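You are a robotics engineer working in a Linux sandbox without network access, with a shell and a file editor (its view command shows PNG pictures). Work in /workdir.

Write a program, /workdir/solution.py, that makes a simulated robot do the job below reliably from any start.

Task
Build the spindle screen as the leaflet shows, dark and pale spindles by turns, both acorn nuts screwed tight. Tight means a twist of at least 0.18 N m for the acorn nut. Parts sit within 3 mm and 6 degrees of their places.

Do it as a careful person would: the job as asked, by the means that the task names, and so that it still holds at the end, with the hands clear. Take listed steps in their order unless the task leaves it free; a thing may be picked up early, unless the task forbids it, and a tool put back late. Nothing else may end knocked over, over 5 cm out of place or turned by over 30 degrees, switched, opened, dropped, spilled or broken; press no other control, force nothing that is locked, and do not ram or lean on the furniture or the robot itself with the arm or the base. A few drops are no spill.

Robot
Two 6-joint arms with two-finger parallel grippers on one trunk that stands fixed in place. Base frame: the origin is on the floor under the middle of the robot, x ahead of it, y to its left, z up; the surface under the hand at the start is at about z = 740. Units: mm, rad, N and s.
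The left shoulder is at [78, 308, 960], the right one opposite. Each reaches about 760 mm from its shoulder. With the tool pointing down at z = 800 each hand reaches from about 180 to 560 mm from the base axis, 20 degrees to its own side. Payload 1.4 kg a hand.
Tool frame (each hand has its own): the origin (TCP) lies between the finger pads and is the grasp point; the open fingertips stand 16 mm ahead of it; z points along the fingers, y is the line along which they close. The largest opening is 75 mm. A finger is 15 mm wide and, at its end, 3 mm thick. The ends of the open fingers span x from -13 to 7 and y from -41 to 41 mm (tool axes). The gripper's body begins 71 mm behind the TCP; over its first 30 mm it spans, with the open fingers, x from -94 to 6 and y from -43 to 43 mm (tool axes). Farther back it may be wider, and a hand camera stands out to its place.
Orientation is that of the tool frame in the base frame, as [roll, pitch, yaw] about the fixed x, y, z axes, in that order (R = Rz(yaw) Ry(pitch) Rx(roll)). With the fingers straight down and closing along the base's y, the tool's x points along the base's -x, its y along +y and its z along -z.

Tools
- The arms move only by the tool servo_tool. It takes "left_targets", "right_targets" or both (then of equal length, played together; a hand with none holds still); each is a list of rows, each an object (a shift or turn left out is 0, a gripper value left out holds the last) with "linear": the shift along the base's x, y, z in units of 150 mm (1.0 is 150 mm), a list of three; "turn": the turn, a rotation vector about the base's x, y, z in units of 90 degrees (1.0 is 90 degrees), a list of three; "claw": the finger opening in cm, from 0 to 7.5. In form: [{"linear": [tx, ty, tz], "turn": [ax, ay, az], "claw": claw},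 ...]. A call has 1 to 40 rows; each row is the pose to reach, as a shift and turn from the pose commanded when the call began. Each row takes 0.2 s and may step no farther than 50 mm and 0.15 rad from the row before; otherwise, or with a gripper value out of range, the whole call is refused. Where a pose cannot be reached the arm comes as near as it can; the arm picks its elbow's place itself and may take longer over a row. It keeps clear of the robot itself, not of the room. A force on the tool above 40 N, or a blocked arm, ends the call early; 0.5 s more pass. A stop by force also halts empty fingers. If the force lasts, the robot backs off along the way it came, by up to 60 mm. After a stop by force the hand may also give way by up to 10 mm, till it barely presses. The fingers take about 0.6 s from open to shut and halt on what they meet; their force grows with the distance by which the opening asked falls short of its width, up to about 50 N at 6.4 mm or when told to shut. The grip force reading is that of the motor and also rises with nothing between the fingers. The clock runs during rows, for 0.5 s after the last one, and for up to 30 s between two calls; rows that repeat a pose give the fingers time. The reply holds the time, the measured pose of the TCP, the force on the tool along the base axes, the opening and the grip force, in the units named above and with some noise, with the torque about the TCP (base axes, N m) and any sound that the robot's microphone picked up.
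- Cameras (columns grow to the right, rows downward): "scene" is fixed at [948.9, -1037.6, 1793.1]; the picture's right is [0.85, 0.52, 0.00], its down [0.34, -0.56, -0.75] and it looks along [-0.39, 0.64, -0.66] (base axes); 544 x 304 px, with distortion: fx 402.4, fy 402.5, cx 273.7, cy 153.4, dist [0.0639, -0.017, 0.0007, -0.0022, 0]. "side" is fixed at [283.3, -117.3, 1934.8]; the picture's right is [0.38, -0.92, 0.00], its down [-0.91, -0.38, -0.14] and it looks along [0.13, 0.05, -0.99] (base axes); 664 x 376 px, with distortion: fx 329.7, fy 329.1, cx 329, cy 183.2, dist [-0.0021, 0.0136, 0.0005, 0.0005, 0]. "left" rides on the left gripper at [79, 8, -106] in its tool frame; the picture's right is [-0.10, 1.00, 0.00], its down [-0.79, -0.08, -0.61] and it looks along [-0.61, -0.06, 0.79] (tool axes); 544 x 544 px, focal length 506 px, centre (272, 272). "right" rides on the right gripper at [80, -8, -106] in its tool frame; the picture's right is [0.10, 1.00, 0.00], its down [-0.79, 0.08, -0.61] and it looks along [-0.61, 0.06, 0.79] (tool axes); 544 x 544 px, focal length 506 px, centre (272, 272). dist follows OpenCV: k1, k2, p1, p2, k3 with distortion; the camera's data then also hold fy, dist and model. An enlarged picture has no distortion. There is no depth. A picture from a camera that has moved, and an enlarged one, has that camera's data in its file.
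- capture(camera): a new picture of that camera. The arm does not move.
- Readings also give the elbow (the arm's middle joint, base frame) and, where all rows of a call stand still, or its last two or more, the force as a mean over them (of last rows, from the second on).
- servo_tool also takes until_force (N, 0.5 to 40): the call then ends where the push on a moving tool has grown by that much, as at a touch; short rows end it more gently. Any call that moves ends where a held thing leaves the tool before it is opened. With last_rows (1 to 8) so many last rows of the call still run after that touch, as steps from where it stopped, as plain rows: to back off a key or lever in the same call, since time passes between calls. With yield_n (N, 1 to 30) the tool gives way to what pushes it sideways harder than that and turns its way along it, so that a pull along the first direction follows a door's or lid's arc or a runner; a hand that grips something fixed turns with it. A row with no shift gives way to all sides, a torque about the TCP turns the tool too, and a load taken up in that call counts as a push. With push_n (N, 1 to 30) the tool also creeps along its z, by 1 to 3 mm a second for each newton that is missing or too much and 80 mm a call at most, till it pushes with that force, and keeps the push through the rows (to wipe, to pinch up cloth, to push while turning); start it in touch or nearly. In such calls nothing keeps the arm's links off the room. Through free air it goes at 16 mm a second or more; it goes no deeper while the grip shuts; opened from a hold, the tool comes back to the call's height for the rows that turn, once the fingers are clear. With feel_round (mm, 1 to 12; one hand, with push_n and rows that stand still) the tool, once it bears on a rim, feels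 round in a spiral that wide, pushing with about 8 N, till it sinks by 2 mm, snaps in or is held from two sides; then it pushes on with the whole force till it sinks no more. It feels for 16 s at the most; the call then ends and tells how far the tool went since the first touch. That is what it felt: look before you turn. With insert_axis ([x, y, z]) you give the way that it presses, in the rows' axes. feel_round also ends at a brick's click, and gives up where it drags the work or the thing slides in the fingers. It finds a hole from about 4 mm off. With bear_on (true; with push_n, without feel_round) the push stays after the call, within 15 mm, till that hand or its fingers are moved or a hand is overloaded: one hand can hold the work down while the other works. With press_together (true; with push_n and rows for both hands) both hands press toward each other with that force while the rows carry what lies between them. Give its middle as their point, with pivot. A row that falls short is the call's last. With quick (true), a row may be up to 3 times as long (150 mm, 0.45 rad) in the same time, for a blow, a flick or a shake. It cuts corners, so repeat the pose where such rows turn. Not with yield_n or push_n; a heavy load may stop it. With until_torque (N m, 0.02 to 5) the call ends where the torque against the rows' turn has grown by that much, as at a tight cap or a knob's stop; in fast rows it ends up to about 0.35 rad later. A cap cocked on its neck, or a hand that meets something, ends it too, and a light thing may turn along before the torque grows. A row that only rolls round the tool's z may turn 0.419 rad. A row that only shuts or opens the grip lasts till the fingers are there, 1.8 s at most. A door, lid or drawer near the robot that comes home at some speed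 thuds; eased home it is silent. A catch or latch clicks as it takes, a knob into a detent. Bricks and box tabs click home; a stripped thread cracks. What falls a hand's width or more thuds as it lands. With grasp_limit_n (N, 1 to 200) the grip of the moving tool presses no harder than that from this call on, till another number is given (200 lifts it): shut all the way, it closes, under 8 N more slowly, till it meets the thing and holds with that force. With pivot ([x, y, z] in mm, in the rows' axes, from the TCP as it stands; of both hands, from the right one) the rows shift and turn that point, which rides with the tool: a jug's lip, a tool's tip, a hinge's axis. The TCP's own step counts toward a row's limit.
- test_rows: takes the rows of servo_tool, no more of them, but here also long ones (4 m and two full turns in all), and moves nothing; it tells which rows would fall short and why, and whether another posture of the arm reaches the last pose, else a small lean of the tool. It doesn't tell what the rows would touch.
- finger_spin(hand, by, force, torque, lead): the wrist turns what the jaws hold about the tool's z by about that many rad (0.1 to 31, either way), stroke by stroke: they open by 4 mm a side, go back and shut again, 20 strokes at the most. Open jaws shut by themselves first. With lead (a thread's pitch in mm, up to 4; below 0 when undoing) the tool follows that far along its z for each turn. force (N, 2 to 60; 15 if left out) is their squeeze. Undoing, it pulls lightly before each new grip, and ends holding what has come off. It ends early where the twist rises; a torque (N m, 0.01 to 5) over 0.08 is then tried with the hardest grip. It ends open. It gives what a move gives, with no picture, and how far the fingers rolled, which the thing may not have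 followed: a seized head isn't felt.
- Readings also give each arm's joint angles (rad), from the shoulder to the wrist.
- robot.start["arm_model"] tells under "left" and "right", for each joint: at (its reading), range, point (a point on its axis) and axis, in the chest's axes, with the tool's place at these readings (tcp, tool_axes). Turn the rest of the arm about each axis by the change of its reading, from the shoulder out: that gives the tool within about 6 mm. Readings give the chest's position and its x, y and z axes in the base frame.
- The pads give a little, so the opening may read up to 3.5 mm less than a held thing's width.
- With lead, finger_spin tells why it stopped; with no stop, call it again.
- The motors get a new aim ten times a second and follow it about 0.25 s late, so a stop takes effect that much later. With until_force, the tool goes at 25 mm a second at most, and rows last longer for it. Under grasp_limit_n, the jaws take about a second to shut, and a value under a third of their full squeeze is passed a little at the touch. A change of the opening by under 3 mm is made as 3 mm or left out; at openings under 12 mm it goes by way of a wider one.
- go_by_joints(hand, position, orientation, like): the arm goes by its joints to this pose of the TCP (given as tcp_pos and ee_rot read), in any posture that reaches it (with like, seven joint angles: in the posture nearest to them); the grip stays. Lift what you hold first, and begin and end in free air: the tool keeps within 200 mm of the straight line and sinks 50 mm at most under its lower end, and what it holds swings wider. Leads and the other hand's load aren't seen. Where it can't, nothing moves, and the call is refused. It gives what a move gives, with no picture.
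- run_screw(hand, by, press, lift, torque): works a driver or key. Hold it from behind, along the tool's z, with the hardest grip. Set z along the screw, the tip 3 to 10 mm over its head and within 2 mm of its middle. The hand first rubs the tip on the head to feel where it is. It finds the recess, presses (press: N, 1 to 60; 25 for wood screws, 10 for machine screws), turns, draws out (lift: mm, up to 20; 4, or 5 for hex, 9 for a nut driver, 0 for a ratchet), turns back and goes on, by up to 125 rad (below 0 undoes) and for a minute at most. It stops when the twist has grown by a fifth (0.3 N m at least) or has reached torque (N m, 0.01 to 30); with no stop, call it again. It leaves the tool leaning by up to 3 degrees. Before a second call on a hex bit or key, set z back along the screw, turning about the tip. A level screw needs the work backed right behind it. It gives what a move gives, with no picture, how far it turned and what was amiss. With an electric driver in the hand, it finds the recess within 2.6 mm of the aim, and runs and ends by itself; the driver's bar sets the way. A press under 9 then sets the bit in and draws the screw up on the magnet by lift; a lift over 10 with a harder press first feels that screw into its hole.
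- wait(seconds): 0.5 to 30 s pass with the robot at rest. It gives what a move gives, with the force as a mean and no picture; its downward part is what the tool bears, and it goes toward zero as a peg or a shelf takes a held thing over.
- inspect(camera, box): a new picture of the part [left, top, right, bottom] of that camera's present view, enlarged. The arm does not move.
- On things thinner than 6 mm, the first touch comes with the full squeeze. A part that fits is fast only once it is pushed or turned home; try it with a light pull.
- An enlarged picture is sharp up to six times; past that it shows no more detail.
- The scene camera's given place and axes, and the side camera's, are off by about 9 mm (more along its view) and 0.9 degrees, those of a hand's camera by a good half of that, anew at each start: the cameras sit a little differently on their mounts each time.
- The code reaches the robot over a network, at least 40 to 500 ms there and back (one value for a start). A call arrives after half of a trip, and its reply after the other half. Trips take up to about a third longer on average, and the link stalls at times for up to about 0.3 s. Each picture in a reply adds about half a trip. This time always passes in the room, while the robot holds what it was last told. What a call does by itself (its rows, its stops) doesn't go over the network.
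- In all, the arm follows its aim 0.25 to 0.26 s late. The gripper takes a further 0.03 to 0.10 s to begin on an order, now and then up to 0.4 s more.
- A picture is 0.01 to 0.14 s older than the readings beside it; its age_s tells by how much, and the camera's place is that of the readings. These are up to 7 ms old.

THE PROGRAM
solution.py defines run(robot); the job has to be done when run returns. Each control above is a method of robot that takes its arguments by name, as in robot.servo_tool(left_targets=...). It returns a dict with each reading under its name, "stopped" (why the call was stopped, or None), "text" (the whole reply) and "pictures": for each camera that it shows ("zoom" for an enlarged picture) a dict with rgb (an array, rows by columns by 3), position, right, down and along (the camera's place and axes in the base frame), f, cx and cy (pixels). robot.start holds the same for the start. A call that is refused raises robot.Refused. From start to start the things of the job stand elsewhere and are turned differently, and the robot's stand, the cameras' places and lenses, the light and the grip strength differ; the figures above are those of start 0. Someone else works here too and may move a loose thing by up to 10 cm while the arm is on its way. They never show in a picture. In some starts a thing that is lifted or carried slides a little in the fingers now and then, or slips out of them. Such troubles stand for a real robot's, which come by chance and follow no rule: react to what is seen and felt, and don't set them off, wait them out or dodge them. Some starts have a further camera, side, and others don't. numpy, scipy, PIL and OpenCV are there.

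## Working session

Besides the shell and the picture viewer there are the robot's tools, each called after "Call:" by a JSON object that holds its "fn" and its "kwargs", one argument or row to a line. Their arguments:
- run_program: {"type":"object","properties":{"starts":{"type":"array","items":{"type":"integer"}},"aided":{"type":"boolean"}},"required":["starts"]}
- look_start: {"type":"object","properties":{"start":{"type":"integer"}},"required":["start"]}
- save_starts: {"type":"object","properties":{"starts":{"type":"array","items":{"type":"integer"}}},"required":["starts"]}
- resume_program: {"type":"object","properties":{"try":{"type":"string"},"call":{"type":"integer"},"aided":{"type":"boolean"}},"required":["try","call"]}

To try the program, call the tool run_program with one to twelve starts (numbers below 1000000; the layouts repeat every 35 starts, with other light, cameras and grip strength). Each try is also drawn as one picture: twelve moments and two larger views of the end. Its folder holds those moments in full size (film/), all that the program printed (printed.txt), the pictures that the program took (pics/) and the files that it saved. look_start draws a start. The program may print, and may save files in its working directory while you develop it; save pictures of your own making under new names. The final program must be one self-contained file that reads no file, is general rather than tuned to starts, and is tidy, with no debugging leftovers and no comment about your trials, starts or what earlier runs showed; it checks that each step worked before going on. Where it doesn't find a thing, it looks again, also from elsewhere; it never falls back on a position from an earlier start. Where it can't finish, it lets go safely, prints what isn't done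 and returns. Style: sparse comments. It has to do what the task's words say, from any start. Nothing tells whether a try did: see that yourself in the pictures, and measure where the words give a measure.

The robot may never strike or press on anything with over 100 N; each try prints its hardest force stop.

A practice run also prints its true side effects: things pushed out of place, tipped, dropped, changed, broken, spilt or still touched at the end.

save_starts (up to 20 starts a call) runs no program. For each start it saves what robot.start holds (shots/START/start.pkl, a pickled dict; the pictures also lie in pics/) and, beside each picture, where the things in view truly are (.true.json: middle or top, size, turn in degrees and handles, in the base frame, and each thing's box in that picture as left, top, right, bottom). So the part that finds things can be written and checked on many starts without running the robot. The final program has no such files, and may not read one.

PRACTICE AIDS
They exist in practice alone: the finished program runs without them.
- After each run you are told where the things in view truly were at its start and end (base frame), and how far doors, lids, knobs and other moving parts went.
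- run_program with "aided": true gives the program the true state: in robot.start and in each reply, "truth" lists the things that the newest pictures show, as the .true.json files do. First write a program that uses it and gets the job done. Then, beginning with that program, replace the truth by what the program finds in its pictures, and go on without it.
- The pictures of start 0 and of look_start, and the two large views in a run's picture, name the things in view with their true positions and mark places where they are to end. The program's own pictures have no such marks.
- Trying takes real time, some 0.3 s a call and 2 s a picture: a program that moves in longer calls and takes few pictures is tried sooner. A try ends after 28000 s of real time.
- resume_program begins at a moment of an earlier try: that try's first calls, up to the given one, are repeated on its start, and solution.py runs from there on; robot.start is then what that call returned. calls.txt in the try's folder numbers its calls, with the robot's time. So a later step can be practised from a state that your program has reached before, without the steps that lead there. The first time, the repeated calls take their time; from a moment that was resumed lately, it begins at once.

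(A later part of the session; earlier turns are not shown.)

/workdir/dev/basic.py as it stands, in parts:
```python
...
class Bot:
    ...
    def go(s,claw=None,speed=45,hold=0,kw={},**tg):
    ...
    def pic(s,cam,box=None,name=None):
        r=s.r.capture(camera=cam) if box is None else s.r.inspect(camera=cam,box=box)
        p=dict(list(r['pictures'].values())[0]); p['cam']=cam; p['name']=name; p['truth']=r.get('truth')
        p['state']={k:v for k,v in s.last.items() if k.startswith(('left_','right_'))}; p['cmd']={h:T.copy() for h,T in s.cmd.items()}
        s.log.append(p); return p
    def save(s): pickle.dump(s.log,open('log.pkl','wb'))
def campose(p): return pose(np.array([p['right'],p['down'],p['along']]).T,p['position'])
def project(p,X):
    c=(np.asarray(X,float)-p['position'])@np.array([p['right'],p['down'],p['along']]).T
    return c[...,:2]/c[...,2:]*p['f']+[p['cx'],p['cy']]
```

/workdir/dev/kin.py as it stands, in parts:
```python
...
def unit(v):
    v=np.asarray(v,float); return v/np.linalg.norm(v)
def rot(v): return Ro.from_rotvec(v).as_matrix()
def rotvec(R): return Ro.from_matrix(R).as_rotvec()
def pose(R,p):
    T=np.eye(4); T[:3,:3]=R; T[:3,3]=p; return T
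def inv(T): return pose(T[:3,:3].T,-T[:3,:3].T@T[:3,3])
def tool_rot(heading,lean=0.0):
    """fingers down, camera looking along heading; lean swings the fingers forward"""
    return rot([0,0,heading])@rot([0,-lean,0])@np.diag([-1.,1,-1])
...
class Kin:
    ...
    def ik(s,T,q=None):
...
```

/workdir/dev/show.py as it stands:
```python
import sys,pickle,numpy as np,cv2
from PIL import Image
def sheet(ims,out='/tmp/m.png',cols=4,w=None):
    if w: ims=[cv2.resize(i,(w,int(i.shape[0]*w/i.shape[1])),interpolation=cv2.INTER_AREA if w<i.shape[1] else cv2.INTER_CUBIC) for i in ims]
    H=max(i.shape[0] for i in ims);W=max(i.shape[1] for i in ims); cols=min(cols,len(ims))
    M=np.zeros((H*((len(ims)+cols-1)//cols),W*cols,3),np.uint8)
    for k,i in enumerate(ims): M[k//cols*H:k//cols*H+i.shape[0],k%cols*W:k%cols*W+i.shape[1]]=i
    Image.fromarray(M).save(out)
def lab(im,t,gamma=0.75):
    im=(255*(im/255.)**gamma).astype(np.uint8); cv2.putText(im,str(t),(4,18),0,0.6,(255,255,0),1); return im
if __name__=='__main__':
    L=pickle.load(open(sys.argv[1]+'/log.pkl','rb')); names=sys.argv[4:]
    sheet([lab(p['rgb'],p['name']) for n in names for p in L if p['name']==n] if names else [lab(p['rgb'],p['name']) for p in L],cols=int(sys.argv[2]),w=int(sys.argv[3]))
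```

View /tmp/m.png

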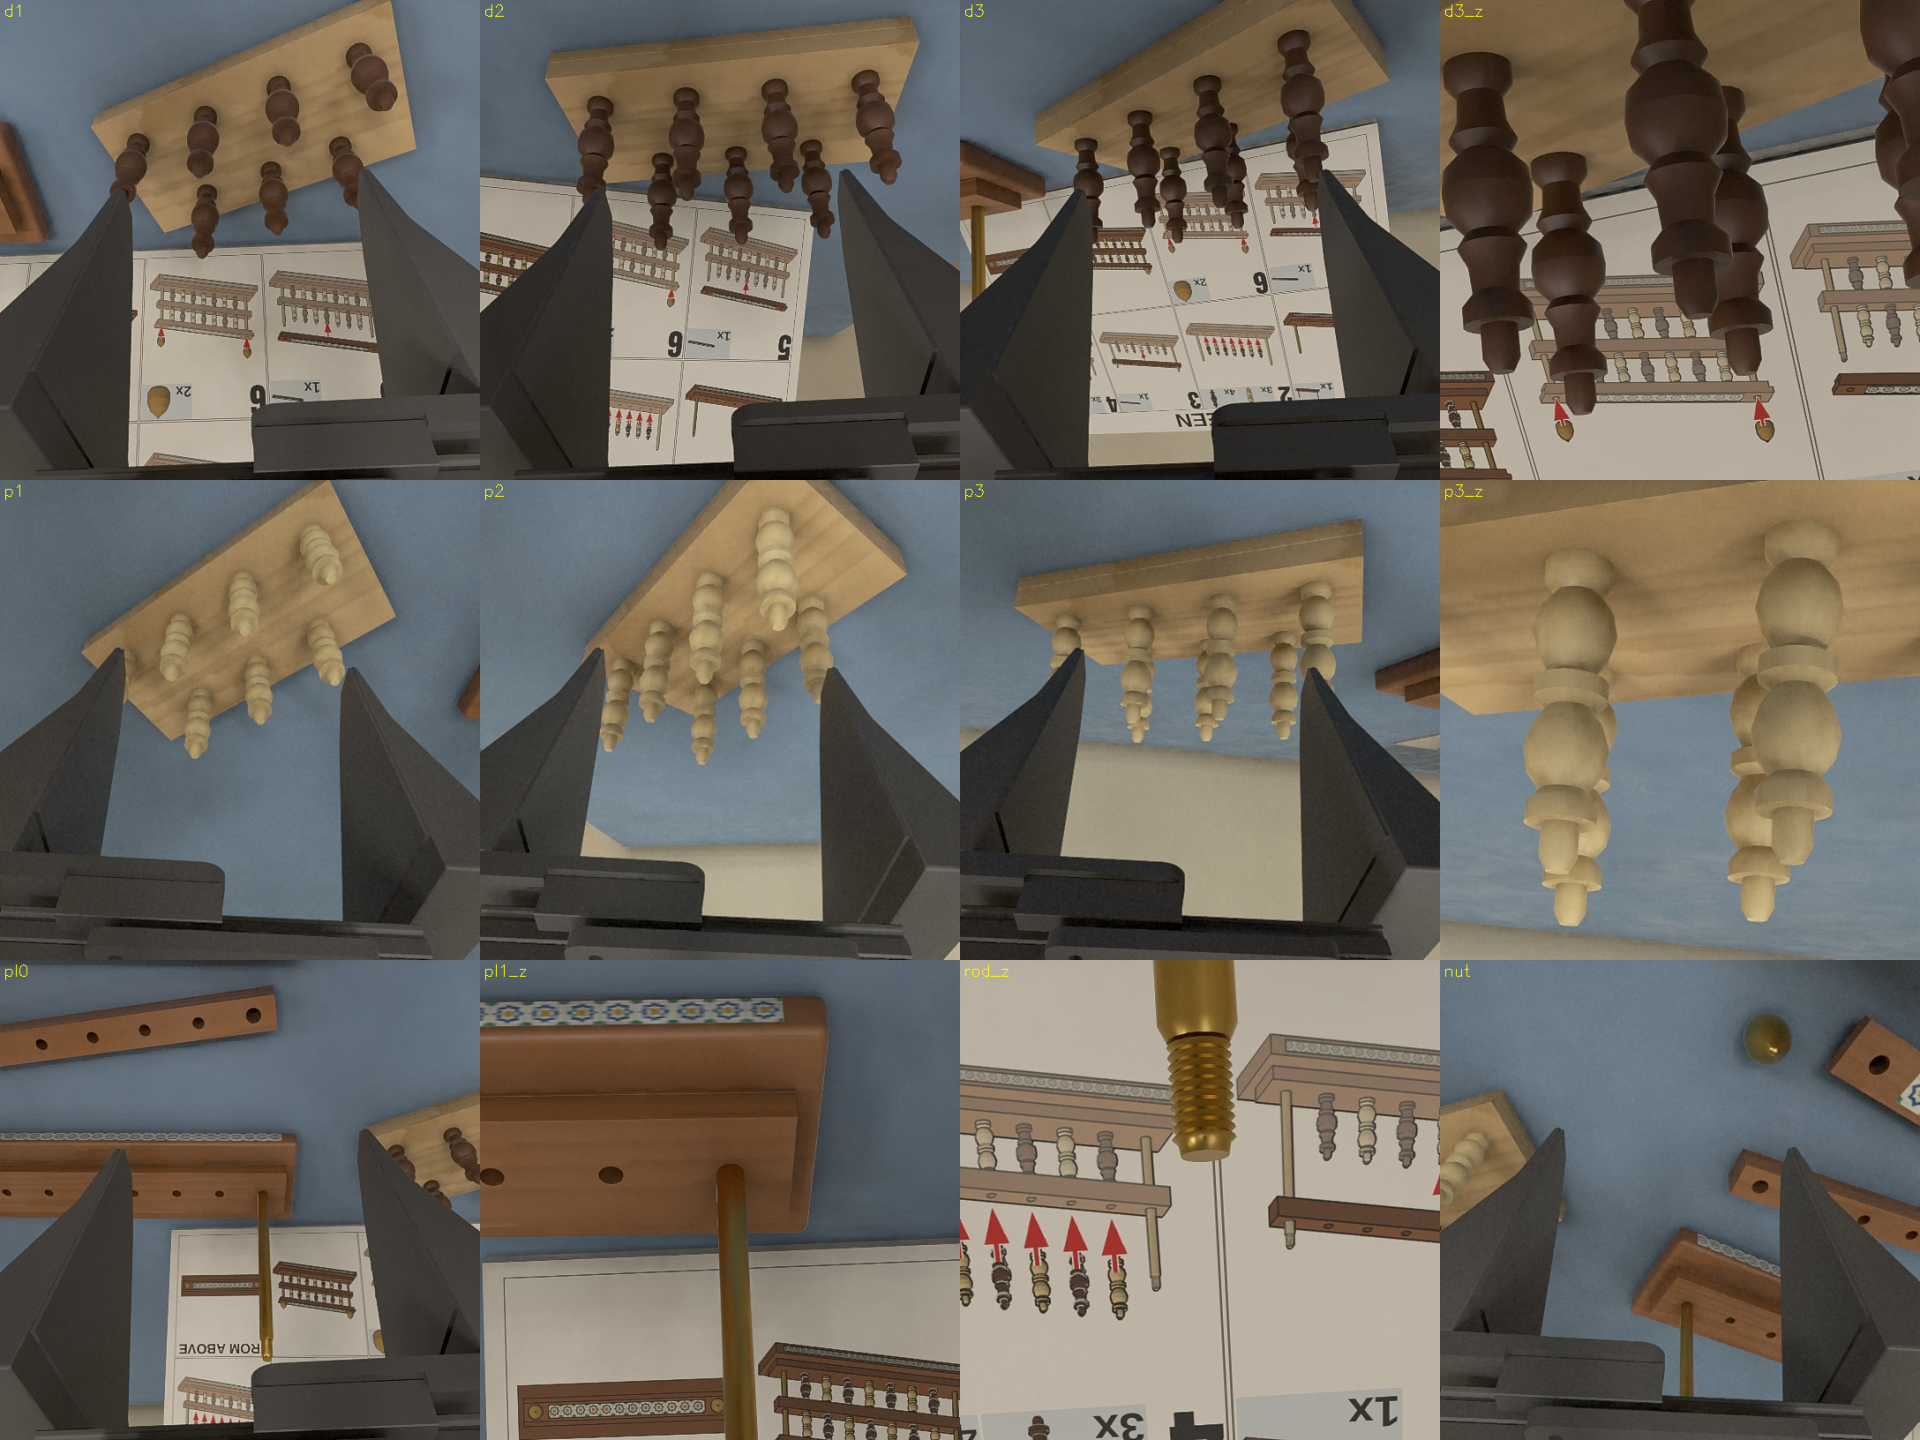

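```bash
cd /workdir; cat > solution.py <<'E'
import sys; sys.path.insert(0,'/workdir/dev')
from basic import *
def run(robot):
    b=Bot(robot); tr=robot.start['truth']; rng=np.random.default_rng(1)
    pickle.dump(robot.start,open('start.pkl','wb'))
    g=lambda n:[np.array(t['centre']) for t in tr if t['name']==n]
    def look(h,X,heading,lean,dist):
        R=tool_rot(heading,lean); C=np.array([79,8 if h=='left' else -8,-106.]); d=np.array([-.5,0,.866])
        return pose(R,X-R@(C+d*dist))
    D=np.mean(g('ball spindle'),0); P=np.mean(g('bobbin spindle'),0); PL=g('screen plinth')[0]
    home=dict(left=pose(tool_rot(0,0.3),[330,380,1000]),right=pose(tool_rot(0,0.3),[330,-380,1000]))
    b.go(**home)
    b.go(left=pose(tool_rot(0.5,0.0),[300,600,900]),right=pose(tool_rot(-0.5,0.0),[300,-600,900]))
    for o in (75,55,35,17,0):
        b.go(claw=o,hold=5,**b.cmd)
        for h in b.cmd: b.pic(h,name='f%s%d'%(h[0],o))
    b.go(claw=30,**home)
    # one hand seen by the other
    b.go(left=pose(tool_rot(0,0.0),[330,60,990]),right=pose(tool_rot(1.5,0.75),[330,-130,1060]))
    b.pic('right',name='other0')
    b.go(left=pose(tool_rot(-1.4,0.0),[330,60,990]))
    b.pic('right',name='other1')
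    b.go(claw=75,**home)
    for h,X,sg in(('left',D,1),('right',P,-1)):
        n=0
        while n<12:
            T=look(h,X+rng.normal(0,10,3),rng.uniform(-.7,.7),rng.uniform(0,.7),rng.uniform(230,330))
            q,e=b.kin[h].ik(T,b.q(h))
            if e>0.5 or T[2,3]<865 or T[0,3]<270 or abs(T[1,3]-PL[1])<270: continue
            b.go(hold=2,**{h:T}); b.pic(h,name='rack%s%d'%(h[0],n)); n+=1
            if n in (4,8):
                u=project(b.log[-1],X); x,y=np.clip(u-90,0,360).astype(int); b.pic(h,[int(x),int(y),int(x)+180,int(y)+180],name='rackz%s%d'%(h[0],n))
        b.go(**{h:pose(b.cmd[h][:3,:3],np.r_[b.cmd[h][:2,3],1000])}); b.go(**{h:home[h]})
        n=0
        while n<12:
            T=look(h,PL+[-50,sg*rng.uniform(-60,170),-70],-sg*rng.uniform(-.2,1.4),rng.uniform(-.1,.4),rng.uniform(330,420))
            q,e=b.kin[h].ik(T,b.q(h))
            if e>0.5 or T[2,3]<985 or T[0,3]<250 or sg*T[1,3]<-80: continue
            b.go(hold=2,**{h:T}); b.pic(h,name='pl%s%d'%(h[0],n)); n+=1
        for k,d in enumerate([(8,0,0),(-8,0,0),(0,8,0),(0,-8,0),(0,0,8),(0,0,-8)]):
            b.go(hold=2,**{h:pose(np.eye(3),d)@T}); b.go(hold=2,**{h:T}); b.pic(h,name='bl%s%d'%(h[0],k))
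        b.go(**{h:home[h]})
    b.save()
E
```

```text
(no output)
```

Call:
{"fn": "run_program", "kwargs": {
  "starts": [12,3,9,19],
  "aided": true
}}

```text
start 12: the program ran to its end; ended at 161 s after 165 calls; force stops 0; side effects: none; picture: runs/006_start12/film.png
truly, at the start (base frame, mm): screen plinth middle [470.0, -32.0, 843.0], turned -86.0 degrees; bobbin spindle middle [440.0, -338.0, 789.0], turned -90.0 degrees; ball spindle middle [349.0, 348.0, 789.0], turned -67.0 degrees; bobbin spindle middle [440.0, -388.0, 789.0], turned -90.0 degrees; ball spindle middle [329.0, 394.0, 789.0], turned -67.0 degrees; ball spindle middle [369.0, 302.0, 789.0], turned -67.0 degrees; bobbin spindle middle [441.0, -438.0, 789.0], turned -90.0 degrees; ball spindle middle [388.0, 256.0, 789.0], turned -67.0 degrees; bobbin spindle middle [441.0, -488.0, 789.0], turned -90.0 degrees; ball spindle middle [390.0, 393.0, 789.0], turned -67.0 degrees; ball spindle middle [409.0, 347.0, 789.0], turned -67.0 degrees; bobbin spindle middle [495.0, -413.0, 789.0], turned -90.0 degrees; ball spindle middle [429.0, 301.0, 789.0], turned -67.0 degrees; bobbin spindle middle [496.0, -463.0, 789.0], turned -90.0 degrees; pierced rail middle [346.0, -68.0, 751.0], turned -90.0 degrees; inlaid rail middle [288.0, -70.0, 751.0], turned -88.0 degrees
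truly, at the end (base frame, mm): screen plinth middle [470.0, -32.0, 843.0], turned -86.0 degrees; bobbin spindle middle [440.0, -338.0, 789.0], turned -90.0 degrees; ball spindle middle [349.0, 348.0, 789.0], turned -67.0 degrees; bobbin spindle middle [440.0, -388.0, 789.0], turned -90.0 degrees; ball spindle middle [329.0, 394.0, 789.0], turned -67.0 degrees; ball spindle middle [369.0, 302.0, 789.0], turned -67.0 degrees; bobbin spindle middle [441.0, -438.0, 789.0], turned -90.0 degrees; ball spindle middle [388.0, 256.0, 789.0], turned -67.0 degrees; bobbin spindle middle [441.0, -488.0, 789.0], turned -90.0 degrees; ball spindle middle [390.0, 393.0, 789.0], turned -67.0 degrees; ball spindle middle [409.0, 347.0, 789.0], turned -67.0 degrees; bobbin spindle middle [495.0, -413.0, 789.0], turned -90.0 degrees; ball spindle middle [429.0, 301.0, 789.0], turned -67.0 degrees; bobbin spindle middle [496.0, -463.0, 789.0], turned -90.0 degrees; pierced rail middle [346.0, -68.0, 751.0], turned -90.0 degrees; inlaid rail middle [288.0, -70.0, 751.0], turned -88.0 degrees

start 3: the program ran to its end; ended at 240 s after 165 calls; force stops 0; side effects: none; picture: runs/006_start3/film.png
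truly, at the start (base frame, mm): screen plinth middle [488.0, 99.0, 843.0], turned -95.0 degrees; bobbin spindle middle [392.0, -252.0, 789.0], turned -51.0 degrees; ball spindle middle [441.0, 488.0, 789.0], turned -73.0 degrees; bobbin spindle middle [424.0, -291.0, 789.0], turned -51.0 degrees; ball spindle middle [427.0, 535.0, 789.0], turned -73.0 degrees; ball spindle middle [456.0, 440.0, 789.0], turned -73.0 degrees; bobbin spindle middle [455.0, -330.0, 789.0], turned -51.0 degrees; ball spindle middle [471.0, 392.0, 789.0], turned -73.0 degrees; bobbin spindle middle [487.0, -369.0, 789.0], turned -51.0 degrees; ball spindle middle [487.0, 528.0, 789.0], turned -73.0 degrees; ball spindle middle [501.0, 480.0, 789.0], turned -73.0 degrees; bobbin spindle middle [482.0, -276.0, 789.0], turned -51.0 degrees; ball spindle middle [516.0, 432.0, 789.0], turned -73.0 degrees; bobbin spindle middle [514.0, -314.0, 789.0], turned -51.0 degrees; pierced rail middle [343.0, 102.0, 751.0], turned -87.0 degrees; inlaid rail middle [265.0, 122.0, 751.0], turned -96.0 degrees
truly, at the end (base frame, mm): screen plinth middle [488.0, 99.0, 843.0], turned -95.0 degrees; bobbin spindle middle [392.0, -252.0, 789.0], turned -51.0 degrees; ball spindle middle [441.0, 488.0, 789.0], turned -73.0 degrees; bobbin spindle middle [424.0, -291.0, 789.0], turned -51.0 degrees; ball spindle middle [427.0, 535.0, 789.0], turned -73.0 degrees; ball spindle middle [456.0, 440.0, 789.0], turned -73.0 degrees; bobbin spindle middle [455.0, -330.0, 789.0], turned -51.0 degrees; ball spindle middle [471.0, 392.0, 789.0], turned -73.0 degrees; bobbin spindle middle [487.0, -369.0, 789.0], turned -51.0 degrees; ball spindle middle [487.0, 528.0, 789.0], turned -73.0 degrees; ball spindle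 middle [501.0, 480.0, 789.0], turned -73.0 degrees; bobbin spindle middle [482.0, -276.0, 789.0], turned -51.0 degrees; ball spindle middle [516.0, 432.0, 789.0], turned -73.0 degrees; bobbin spindle middle [514.0, -314.0, 789.0], turned -51.0 degrees; pierced rail middle [343.0, 102.0, 751.0], turned -87.0 degrees; inlaid rail middle [265.0, 122.0, 751.0], turned -96.0 degrees

start 9: the program ran to its end; ended at 202 s after 165 calls; force stops 0; side effects: none; picture: runs/006_start9/film.png
truly, at the start (base frame, mm): screen plinth middle [505.0, 3.0, 843.0], turned -99.0 degrees; bobbin spindle middle [522.0, -291.0, 789.0], turned -111.0 degrees; ball spindle middle [463.0, 399.0, 789.0], turned -84.0 degrees; bobbin spindle middle [504.0, -337.0, 789.0], turned -111.0 degrees; ball spindle middle [458.0, 448.0, 789.0], turned -84.0 degrees; ball spindle middle [468.0, 349.0, 789.0], turned -84.0 degrees; bobbin spindle middle [486.0, -384.0, 789.0], turned -111.0 degrees; ball spindle middle [473.0, 299.0, 789.0], turned -84.0 degrees; bobbin spindle middle [469.0, -431.0, 789.0], turned -111.0 degrees; ball spindle middle [515.0, 429.0, 789.0], turned -84.0 degrees; ball spindle middle [520.0, 379.0, 789.0], turned -84.0 degrees; bobbin spindle middle [547.0, -380.0, 789.0], turned -111.0 degrees; ball spindle middle [525.0, 330.0, 789.0], turned -84.0 degrees; bobbin spindle middle [529.0, -427.0, 789.0], turned -111.0 degrees; pierced rail middle [346.0, -85.0, 751.0], turned -86.0 degrees; inlaid rail middle [274.0, 8.0, 751.0], turned -91.0 degrees
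truly, at the end (base frame, mm): screen plinth middle [505.0, 3.0, 843.0], turned -99.0 degrees; bobbin spindle middle [522.0, -291.0, 789.0], turned -111.0 degrees; ball spindle middle [463.0, 399.0, 789.0], turned -84.0 degrees; bobbin spindle middle [504.0, -337.0, 789.0], turned -111.0 degrees; ball spindle middle [458.0, 448.0, 789.0], turned -84.0 degrees; ball spindle middle [468.0, 349.0, 789.0], turned -84.0 degrees; bobbin spindle middle [486.0, -384.0, 789.0], turned -111.0 degrees; ball spindle middle [473.0, 299.0, 789.0], turned -84.0 degrees; bobbin spindle middle [469.0, -431.0, 789.0], turned -111.0 degrees; ball spindle middle [515.0, 429.0, 789.0], turned -84.0 degrees; ball spindle middle [520.0, 379.0, 789.0], turned -84.0 degrees; bobbin spindle middle [547.0, -380.0, 789.0], turned -111.0 degrees; ball spindle middle [525.0, 330.0, 789.0], turned -84.0 degrees; bobbin spindle middle [529.0, -427.0, 789.0], turned -111.0 degrees; pierced rail middle [346.0, -85.0, 751.0], turned -86.0 degrees; inlaid rail middle [274.0, 8.0, 751.0], turned -91.0 degrees

start 19: the program ran to its end; ended at 230 s after 165 calls; force stops 0; side effects: none; picture: runs/006_start19/film.png
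truly, at the start (base frame, mm): screen plinth middle [471.0, 9.0, 843.0], turned 99.0 degrees; bobbin spindle middle [532.0, -302.0, 789.0], turned -128.0 degrees; ball spindle middle [463.0, 380.0, 789.0], turned -115.0 degrees; bobbin spindle middle [501.0, -342.0, 789.0], turned -128.0 degrees; ball spindle middle [484.0, 426.0, 789.0], turned -115.0 degrees; ball spindle middle [442.0, 335.0, 789.0], turned -115.0 degrees; bobbin spindle middle [471.0, -381.0, 789.0], turned -128.0 degrees; ball spindle middle [421.0, 290.0, 789.0], turned -115.0 degrees; bobbin spindle middle [440.0, -421.0, 789.0], turned -128.0 degrees; ball spindle middle [523.0, 380.0, 789.0], turned -115.0 degrees; ball spindle middle [502.0, 335.0, 789.0], turned -115.0 degrees; bobbin spindle middle [530.0, -395.0, 789.0], turned -128.0 degrees; ball spindle middle [481.0, 289.0, 789.0], turned -115.0 degrees; bobbin spindle middle [499.0, -435.0, 789.0], turned -128.0 degrees; pierced rail middle [313.0, 78.0, 751.0], turned 92.0 degrees; inlaid rail middle [199.0, 3.0, 751.0], turned 97.0 degrees
truly, at the end (base frame, mm): screen plinth middle [471.0, 9.0, 843.0], turned 99.0 degrees; bobbin spindle middle [532.0, -302.0, 789.0], turned -128.0 degrees; ball spindle middle [463.0, 380.0, 789.0], turned -115.0 degrees; bobbin spindle middle [501.0, -342.0, 789.0], turned -128.0 degrees; ball spindle middle [484.0, 426.0, 789.0], turned -115.0 degrees; ball spindle middle [442.0, 335.0, 789.0], turned -115.0 degrees; bobbin spindle middle [471.0, -381.0, 789.0], turned -128.0 degrees; ball spindle middle [421.0, 290.0, 789.0], turned -115.0 degrees; bobbin spindle middle [440.0, -421.0, 789.0], turned -128.0 degrees; ball spindle middle [523.0, 380.0, 789.0], turned -115.0 degrees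; ball spindle middle [502.0, 335.0, 789.0], turned -115.0 degrees; bobbin spindle middle [530.0, -395.0, 789.0], turned -128.0 degrees; ball spindle middle [481.0, 289.0, 789.0], turned -115.0 degrees; bobbin spindle middle [499.0, -435.0, 789.0], turned -128.0 degrees; pierced rail middle [313.0, 78.0, 751.0], turned 92.0 degrees; inlaid rail middle [199.0, 3.0, 751.0], turned 97.0 degrees
```

```bash
cd /workdir; python3 dev/show.py runs/006_start12 4 440 fl75 fl35 fl17 fl0 fr75 fr17 other0 other1
```

```text
(no output)
```

View /tmp/m.png

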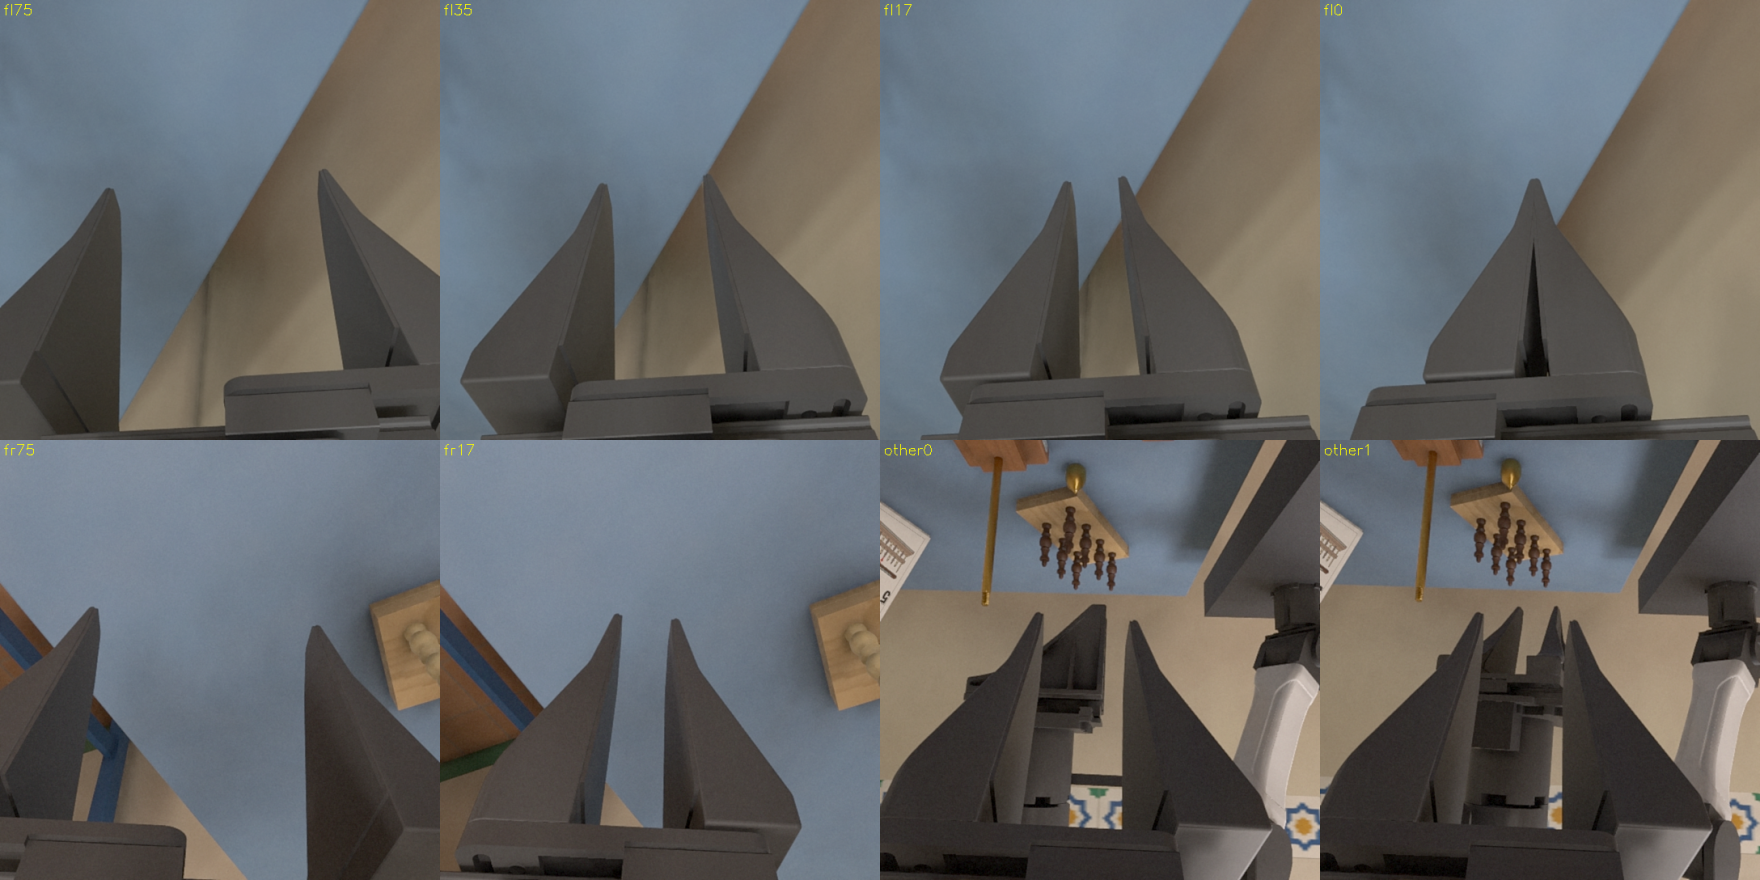

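```bash
cd /workdir
cat > dev/geo.py <<'E'
import numpy as np, cv2
from kin import *

def apply(T,X): return np.asarray(X,float)@T[:3,:3].T+T[:3,3]
def units(V): return V/(np.linalg.norm(V,axis=-1,keepdims=True)+1e-12)

class Box:
    def __init__(s,lo,hi,bevel=0.0): s.lo,s.hi,s.bevel=np.array(lo,float),np.array(hi,float),bevel
    def edges(s,eye,step):
        lo,hi=s.lo+s.bevel,s.hi-s.bevel; out=[]
        for a in range(3):
            b,c=(a+1)%3,(a+2)%3
            t=np.arange(lo[a]+step/2,hi[a],step); 
            for sb in(-1,1):
                for sc in(-1,1):
                    p=np.zeros(3); p[b]=hi[b] if sb>0 else lo[b]; p[c]=hi[c] if sc>0 else lo[c]
                    front=int(sb*(eye[b]-p[b])>0)+int(sc*(eye[c]-p[c])>0)
                    if front==0 or (front==2 and s.bevel): continue
                    X=np.tile(p,(len(t),1)); X[:,a]=t; D=np.tile(np.eye(3)[a],(len(t),1))
                    N=units(np.cross(D,X-eye)); N*=np.sign(N[:,b]*sb+N[:,c]*sc+1e-9)[:,None]
                    out.append((X+s.bevel*N,D,N))
        return out
    def blocks(s,X,eye):
        d=eye-X; d=np.where(np.abs(d)<1e-9,1e-9,d); m=0.3*s.bevel+0.05
        a,b=(s.lo+m-X)/d,(s.hi-m-X)/d
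        return np.maximum(np.minimum(a,b).max(1),0)<np.minimum(np.maximum(a,b).min(1),1)

class Rim:
    def __init__(s,at,r): s.at,s.r=np.array(at,float),r
    def edges(s,eye,step):
        if eye[2]-s.at[2]<0.2*np.linalg.norm(eye-s.at): return []
        a=np.arange(16)*np.pi/8; U=np.c_[np.cos(a),np.sin(a),0*a]
        return [(s.at+s.r*U,np.c_[-U[:,1],U[:,0],0*a],U)]
    def blocks(s,X,eye): return np.zeros(len(X),bool)

class Lathe:
    def __init__(s,profile,at=(0,0,0)):
        s.r,s.z=np.array(profile,float).T; s.at=np.array(at,float)
        s.zs=np.unique(np.r_[np.arange(s.z[0],s.z[-1],1.0),s.z]); 
        s.rs=np.maximum(np.interp(s.zs-1e-3,s.z,s.r),np.interp(s.zs+1e-3,s.z,s.r))
    def edges(s,eye,step):
        e=eye-s.at; rho=np.hypot(e[0],e[1])+1e-9; az=np.arctan2(e[1],e[0])
        r=np.r_[0,s.r,0]; z=np.r_[s.z[0],s.z,s.z[-1]]
        dr,dz=np.diff(r),np.diff(z); L=np.hypot(dr,dz)+1e-9; nr,nz=dz/L,-dr/L
        # a face is seen for azimuths within ang of the eye's
        c=(nr*r[:-1]-nz*(e[2]-z[:-1]))/(np.maximum(nr,1e-6)*rho); ang=np.arccos(np.clip(c,-1,1))
        rows=[]
        for k in range(len(dr)):
            if abs(c[k])<1 and L[k]>0.8:
                n=int(np.ceil(L[k]/(step if L[k]>30 else 0.4*step)))
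                for t in (np.arange(n)+.5)/n: rows.append((r[k]+t*dr[k],z[k]+t*dz[k],ang[k],nr[k],nz[k],0))
            if k and dr[k-1]*dz[k]-dz[k-1]*dr[k]>0:
                n=int(abs(ang[k]-ang[k-1])*r[k]/(0.4*step)+0.5)
                for t in (np.arange(n)+.5)/max(n,1): rows.append((r[k],z[k],ang[k-1]+t*(ang[k]-ang[k-1]),nr[k]+nr[k-1],nz[k]+nz[k-1],1))
        if not rows: return []
        R,Z,A,NR,NZ,ring=np.tile(np.array(rows),(2,1)).T
        A=az+A*np.repeat([1,-1],len(rows)); C,S=np.cos(A),np.sin(A)
        X=np.c_[R*C,R*S,Z]; M=np.c_[NR*C,NR*S,NZ]
        D=np.where(ring[:,None]>0,np.c_[-S,C,0*C],np.c_[-NZ*C,-NZ*S,NR])
        N=units(np.cross(D,X-e)); N*=np.sign((N*M).sum(1))[:,None]
        X=X+s.at; P=X+0.5*N
        keep=~s.blocks(P+100*units(P-eye),eye)
        return [(X[keep],D[keep],N[keep])]
    def blocks(s,X,eye):
        P=X-s.at; d=eye-X; hit=np.zeros(len(X),bool)
        t=np.clip(-(P[:,:2]*d[:,:2]).sum(1)/((d[:,:2]**2).sum(1)+1e-9),0,1); Q=P+t[:,None]*d
        near=np.hypot(Q[:,0],Q[:,1]); k=np.flatnonzero(near<s.r.max())
        if len(k):
            P,d=P[k],d[k]; t=(s.zs-P[:,2:])/np.where(np.abs(d[:,2:])<1e-6,1e-6,d[:,2:])
            inside=(np.hypot(P[:,:1]+t*d[:,:1],P[:,1:2]+t*d[:,1:2])<s.rs)&(t>0)&(t<1)
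            hit[k]=inside.any(1)|(near[k]<np.interp(Q[k,2],s.zs,s.rs,0,0))
        return hit

def mirrored(half,length=78.0): return half+[(r,length-z) for r,z in half[::-1] if z<length/2]

def samples(bodies,Tc,pic,step=5.0,mask=None):
    """bodies: list of (T,parts). returns X, n(pixel normal), u, body index, part index"""
    eye=Tc[:3,3]; out=[]
    for i,(T,parts) in enumerate(bodies):
        e=apply(inv(T),eye)
        for j,p in enumerate(parts):
            for X,D,N in p.edges(e,step):
                out.append(np.c_[apply(T,X),D@T[:3,:3].T,N@T[:3,:3].T,np.full(len(X),i),np.full(len(X),j)])
    S=np.vstack(out); C=apply(inv(Tc),S[:,:3]); u=C[:,:2]/C[:,2:]*pic['f']+[pic['cx'],pic['cy']]
    H,W=pic['rgb'].shape[:2]; k=(C[:,2]>20)&(u[:,0]>4)&(u[:,0]<W-4)&(u[:,1]>4)&(u[:,1]<H-4)
    if mask is not None: k[k]=~mask[u[k,1].astype(int),u[k,0].astype(int)]
    S,C,u=S[k],C[k],u[k]
    hid=np.zeros(len(S),bool); P=S[:,:3]+0.4*S[:,6:9]+0.5*units(eye-S[:,:3])
    for T,parts in bodies:
        Ti=inv(T); Pl=apply(Ti,P); e=apply(Ti,eye)
        for p in parts: hid|=p.blocks(Pl,e)
    S,C,u=S[~hid],C[~hid],u[~hid]
    D=S[:,3:6]@Tc[:3,:3]; t=units(D[:,:2]-C[:,:2]/C[:,2:]*D[:,2:]); n=np.c_[t[:,1],-t[:,0]]
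    N=S[:,6:9]@Tc[:3,:3]; n*=np.sign(((N[:,:2]-C[:,:2]/C[:,2:]*N[:,2:])*n).sum(1)+1e-12)[:,None]
    return S[:,:3],n,u,S[:,9].astype(int),S[:,10].astype(int)

def prep(pic,blur=0.7):
    im=np.sqrt(pic['rgb'].astype(np.float32)/255+0.01)
    return cv2.GaussianBlur(im,(0,0),blur)
def profile(im,u,n,R,step=0.5):
    k=np.arange(-R-step,R+1.5*step,step); t=np.c_[-n[:,1],n[:,0]]
    P=0
    for j in(-1.2,0,1.2):
        xy=(u-0.5+j*t)[:,None]+k[None,:,None]*n[:,None]
        P=P+cv2.remap(im,xy.astype(np.float32),None,cv2.INTER_CUBIC,borderMode=cv2.BORDER_REPLICATE)/3
    G=(P[:,2:]-P[:,:-2])/(2*step)
    m=G.mean(2); return k[1:-1],np.sqrt(m**2+6*((G-m[...,None])**2).mean(2))
def find_edges(im,u,n,R,sig):
    k,G=profile(im,u,n,R)
    peak=np.zeros_like(G,bool); peak[:,1:-1]=(G[:,1:-1]>=G[:,2:])&(G[:,1:-1]>G[:,:-2])
    sc=peak*G/(G+0.02)*np.exp(-0.5*(k/sig)**2); j=np.clip(sc.argmax(1),1,len(k)-2); i=np.arange(len(u))
    a,b,c=G[i,j-1],G[i,j],G[i,j+1]
    d=k[j]+0.5*np.clip(0.5*(a-c)/(a-2*b+c-1e-9),-1,1)
    return d,np.where(peak[i,j],b,0)
def coarse(im,u,n,reach=60,rolls=np.radians(np.arange(-8,8.1,1.5))):
    sm=cv2.GaussianBlur(im,(0,0),1.8)[::2,::2]
    gx,gy=cv2.Sobel(sm,cv2.CV_32F,1,0)/16,cv2.Sobel(sm,cv2.CV_32F,0,1)/16
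    r=reach//2; maps=[]
    for a in np.arange(8)*np.pi/8:
        G=np.cos(a)*gx+np.sin(a)*gy; m=G.mean(2); g=np.sqrt(m**2+6*((G-m[...,None])**2).mean(2)); maps.append(g/(g+0.01))
    maps=np.array(maps); maps=maps-0.7*np.roll(maps,4,0); pad=r+40
    maps=np.pad(maps,((0,0),(pad,pad),(pad,pad)))
    W=np.lib.stride_tricks.sliding_window_view(maps,(2*r+1,2*r+1),(1,2))
    c=u.mean(0); best=(-1,)
    for ro in rolls:
        R=np.array([[np.cos(ro),-np.sin(ro)],[np.sin(ro),np.cos(ro)]])
        v=(((u-c)@R.T+c)/2).astype(int)+pad-r; b=np.round((np.arctan2(n[:,1],n[:,0])+ro)/(np.pi/8)).astype(int)%8
        S=W[b,v[:,1],v[:,0]].mean(0); j=np.unravel_index(S.argmax(),S.shape)
        if S[j]>best[0]: best=(S[j],(u-c)@R.T+c+2*(np.array(j[::-1])-r))
    return best
def jac(X,Tc,f):
    C=apply(inv(Tc),X); Jp=np.zeros((len(X),2,3)); Jp[:,0,0]=Jp[:,1,1]=1; Jp[:,:,2]=-C[:,:2]/C[:,2:]
    return (Jp*(f/C[:,2])[:,None,None])@Tc[:3,:3].T
def draw(pic,u,n=None,col=(0,255,0),im=None,z=1):
    if im is None: im=cv2.resize((255*(pic['rgb']/255.)**0.75).astype(np.uint8),None,fx=z,fy=z,interpolation=cv2.INTER_CUBIC)
    for p in u: cv2.circle(im,(int((p[0]*z-.5)*16),int((p[1]*z-.5)*16)),12,col,-1,cv2.LINE_AA,4)
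    return im
E
cat > dev/calib.py <<'E'
import sys,pickle; sys.path.insert(0,'/workdir/dev')
from geo import *; from basic import campose; from show import *
G0=dict(rl=95,rw=47.5,ry=0,rh=19,ph=33,pb=20,sl=190,sw=23,rod=170,hr=3.8,rr=4,bev=3,pl=200,pw=50,rhr=3.8,rrr=5,irr=5)
DARK=[(2.5,0),(3.5,2.5),(3.5,9),(7,9),(7,13),(4.5,15),(6,24),(5,28),(7.5,33),(8.5,39)]
PALE=[(2.5,0),(3.5,2.5),(3.5,9),(7,9),(7,13),(4.5,15),(7,20),(8,25),(7,30),(4.5,35),(7,37),(7,39)]
SL=[(-75,-27.5),(-25,-27.5),(25,-27.5),(75,-27.5),(-50,27.5),(0,27.5),(50,27.5)]
def shapes(g,dark=DARK,pale=PALE):
    rodp=[(g['rr'],g['ph']),(g['rr'],193),(3,195),(3,206),(2.3,207)]
    S={}
    for n,p in(('ball spindle',dark),('bobbin spindle',pale)):
        S[n]=[Box((-g['rl'],g['ry']-g['rw'],0),(g['rl'],g['ry']+g['rw'],g['rh']))]+[Lathe(mirrored(p),(x,y,10)) for x,y in SL]
    S['screen plinth']=[Box((-g['pl'],-g['pw'],0),(g['pl'],g['pw'],g['pb']),g['bev']),Box((-g['sl'],-g['sw'],g['pb']),(g['sl'],g['sw'],g['ph']))]+[Rim((x,0,g['ph']),g['hr']) for x in range(-120,121,40)]+[Lathe(rodp,(s*g['rod'],0,0)) for s in(-1,1)]
    S['pierced rail']=[Box((-185,-13,0),(185,13,22))]+[Rim((x,0,22),g['rhr']) for x in range(-120,121,40)]+[Rim((s*g['rod'],0,22),g['rrr']) for s in(-1,1)]
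    S['inlaid rail']=[Box((-190,-17,0),(190,17,22))]+[Rim((s*g['rod'],0,22),g['irr']) for s in(-1,1)]
    return S
def truth_poses(tr):
    out={}
    for t in tr:
        if 'spindle' not in t['name']: out[t['name']]=pose(rot([0,0,np.radians(t['yaw'])]),[*t['centre'][:2],740])
    for n in('ball spindle','bobbin spindle'):
        ts=[t for t in tr if t['name']==n]; P=np.array([t['centre'][:2] for t in ts]); a=np.radians(ts[0]['yaw']); L=np.array(SL)
        R=rot([0,0,a])[:2,:2]; best=min(((np.linalg.norm((P-(P[0]-R@l))[:,None]-L@R.T,axis=2).min(1).sum(),tuple(l)) for l in L))
        c=P[0]-R@np.array(best[1]); L=L[np.linalg.norm((P-c)[:,None]-L@R.T,axis=2).argmin(1)]
        A,B=L-L.mean(0),P-P.mean(0); a=np.arctan2((A[:,0]*B[:,1]-A[:,1]*B[:,0]).sum(),(A*B).sum()); R=rot([0,0,a])
        out[n]=pose(R,[*(P.mean(0)-R[:2,:2]@L.mean(0)),740])
    return out
def darkmask(p):
    im=cv2.GaussianBlur(p['rgb'],(0,0),2).astype(float); m=((im.max(2)-im.min(2))<0.22*im.max(2))&(im.max(2)<110)
    m=cv2.morphologyEx(m.astype(np.uint8),cv2.MORPH_OPEN,np.ones((11,11)))
    return cv2.dilate(m,np.ones((11,11)))>0
def move(T,d): return pose(rot(d[3:])@T[:3,:3],T[:3,3]+d[:3])
def camjac(X,Tc,f): 
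    Jx=jac(X,Tc,f); return -np.concatenate([Jx,np.cross((X-Tc[:3,3])[:,None],Jx)],2)
def fitcam(p,bodies,Tc,first=True):
    im=prep(p); mask=darkmask(p); P0=np.diag([1/8.**2]*3+[1/.08**2]*3)
    if first:
      for reach in (int(70*p['f']/506)//2*2,16):
        X,n,u,bi,pi=samples(bodies,Tc,p,5,mask); sc,v=coarse(im,u,n,min(reach,120))
        Jc=camjac(X,Tc,p['f']).reshape(-1,6); Tc=move(Tc,np.linalg.solve(Jc.T@Jc/1000+P0,Jc.T@(v-u).ravel()/1000))
    for sig in((6,6,4,4,3,2,2,1.5,1,1) if first else (2,1.5,1)):
        X,n,u,bi,pi=samples(bodies,Tc,p,4,mask); d,s=find_edges(im,u,n,int(2*sig+1),sig)
        w=s/(s+0.02)/(1+(d/(0.5*sig))**2); Jc=np.einsum('ni,nij->nj',n,camjac(X,Tc,p['f']))
        Tc=move(Tc,np.linalg.solve(Jc.T@(w[:,None]*Jc)+P0,Jc.T@(w*d)))
    return Tc,(X,n,u,bi,pi,d,s,w)
if __name__=='__main__':
    L=pickle.load(open('/workdir/runs/006_start12/log.pkl','rb')); TP=truth_poses(L[0]['truth']); S=shapes(G0)
    bodies=[(TP[n],S[n]) for n in S]; ims=[]
    for p in L:
        if p['name'] in('rackl0','rackl2','rackr1','pll0','pll3','plr2'):
            Tc,(X,n,u,bi,pi,d,s,w)=fitcam(p,bodies,campose(p)); T0=campose(p)
            print(p['name'],(Tc[:3,3]-T0[:3,3]).round(1),np.degrees(rotvec(Tc[:3,:3]@T0[:3,:3].T)).round(1),np.mean(abs(d)<1))
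            ims.append(draw(p,u))
    sheet(ims,cols=3)
E
time python3 dev/calib.py
```

```text
rackl0 [-2.6 -5.3  3.2] [0.1 1.7 1.4] 0.4974039460020768
rackl2 [-2.4 -0.9  4.5] [-0.4  1.7  1.1] 0.4882943143812709
pll0 [1.4 2.6 2.6] [1.5 2.  1.6] 0.6499180775532496
pll3 [9.9 0.5 4.7] [2.1 2.7 1.3] 0.6547717842323652
rackr1 [ 1.2  7.2 -1.4] [1.7 1.5 0.3] 0.6854425749817118
plr2 [-6.8  2.5  3.2] [-1.9  1.1 -0.9] 0.7150480256136607
real	0m5.443s
user	0m4.975s
sys	0m0.441s
```

View /tmp/m.png

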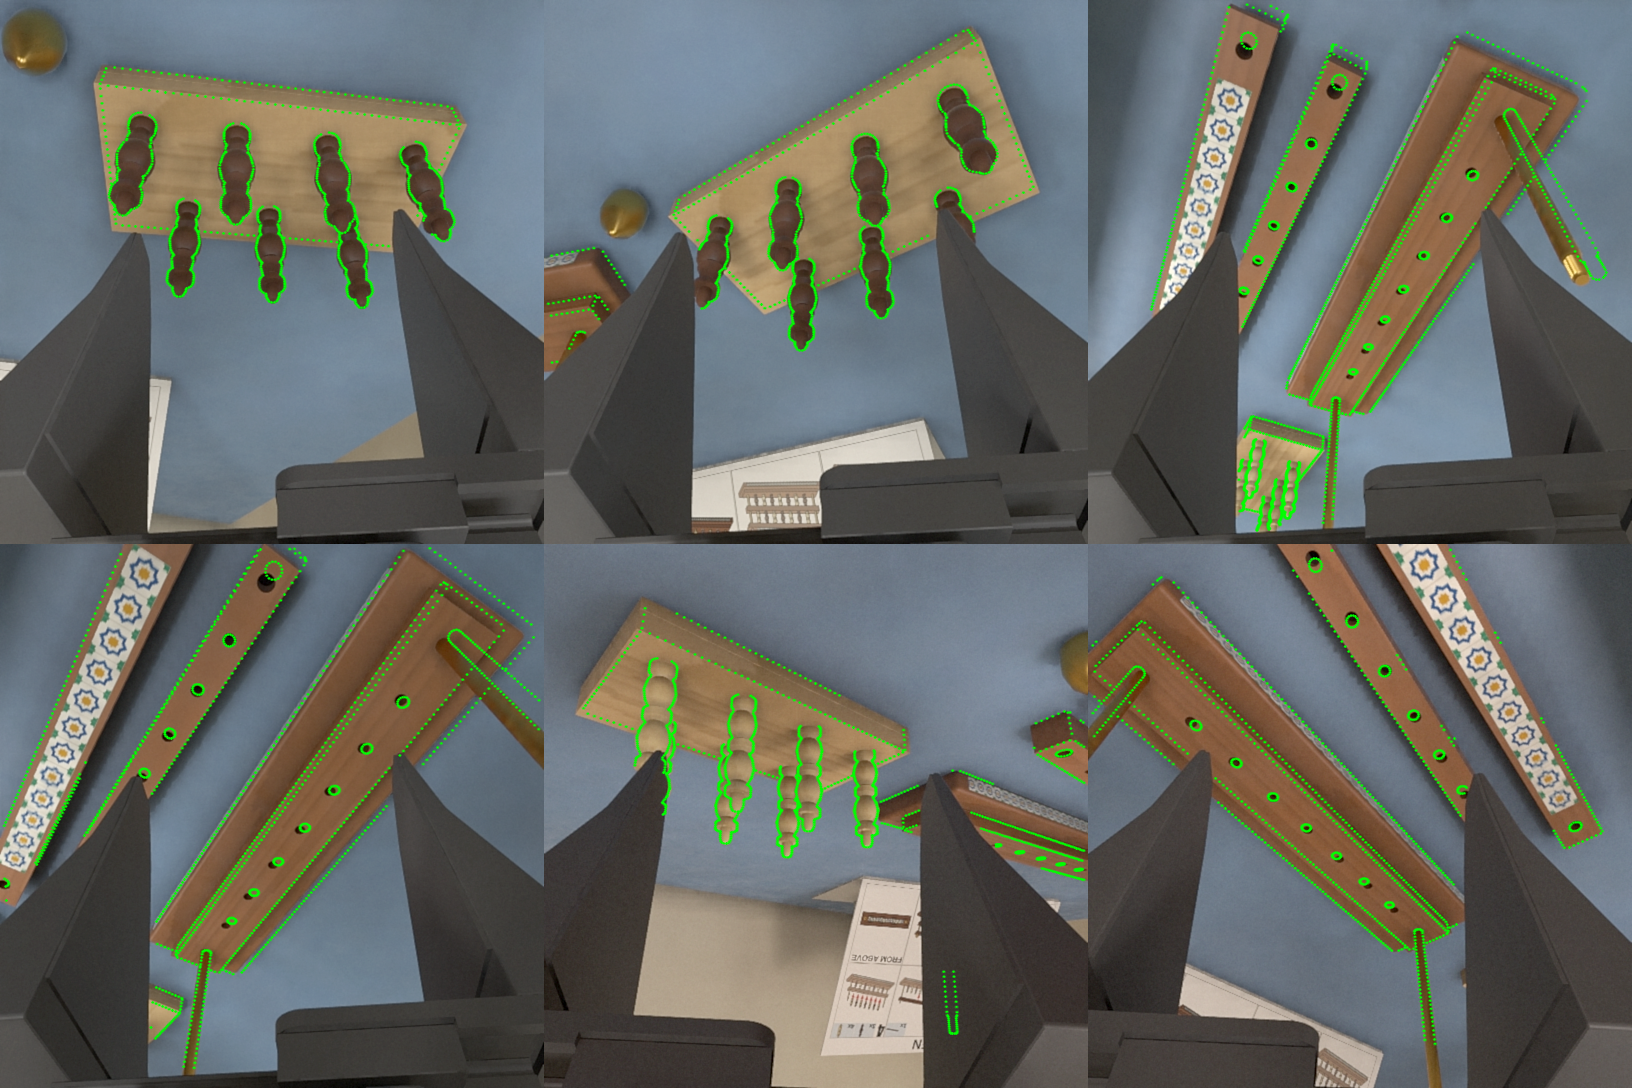

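```bash
cd /workdir; cat > /tmp/a.py <<'E'
import sys; sys.path.insert(0,'/workdir/dev')
from calib import *
G0['rod']=165
def rectify(p,Tc,base,z0,z1,w=14,k=11):
    e=Tc[:3,3]-base; side=unit([-e[1],e[0],0])
    print('elev',np.degrees(np.arctan2(e[2]-(z0+z1)/2,np.hypot(*e[:2]))))
    Z,Y=np.meshgrid(np.arange(z1,z0,-1/k),np.arange(-w,w,1/k),indexing='ij')
    C=apply(inv(Tc),base+Y[...,None]*side+Z[...,None]*[0,0,1]); u=C[...,:2]/C[...,2:]*p['f']+[p['cx']-.5,p['cy']-.5]
    im=lab(cv2.remap(p['rgb'],u.astype(np.float32),None,cv2.INTER_CUBIC),'',0.6)
    for z in range(int(np.ceil(z0/5)*5),int(z1),5):
        y=int((z1-z)*k); im[y,::5]=255; cv2.putText(im,str(z),(0,y),0,0.4,(255,255,0))
    for y in (-10,-5,0,5,10): im[::5,int((y+w)*k)]=255
    return im
ims=[]
for run,nm,body,idx in(('005_start3','d3','ball spindle',(1,2)),('005_start3','p3','bobbin spindle',(1,2))):
    L={p['name']:p for p in pickle.load(open(f'/workdir/runs/{run}/log.pkl','rb'))}; TP=truth_poses(L[nm]['truth']); S=shapes(G0)
    bodies=[(TP[body],S[body])]; Tc,_=fitcam(L[nm],bodies,campose(L[nm]))
    for i in idx: ims.append(rectify(L[nm+'_z'],Tc,apply(TP[body],[*SL[i],10]),2,82))
bodies=[(TP[n],S[n]) for n in ['screen plinth']]
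p=L['rod_z']; Tc=campose(p)
# rod: scale from 8 mm shaft
ims.append(cv2.resize(lab(p['rgb'][0:280,200:350],''),None,fx=3,fy=3,interpolation=cv2.INTER_CUBIC))
print(p['f'],p['along'])
sheet(ims,cols=5)
E
python3 /tmp/a.py
```

```text
elev 22.713611509489695
elev 20.11014125341429
elev 23.391702945227525
elev 21.710561226850977
1967.7 [ 0.9986 -0.0476 -0.0243]
```

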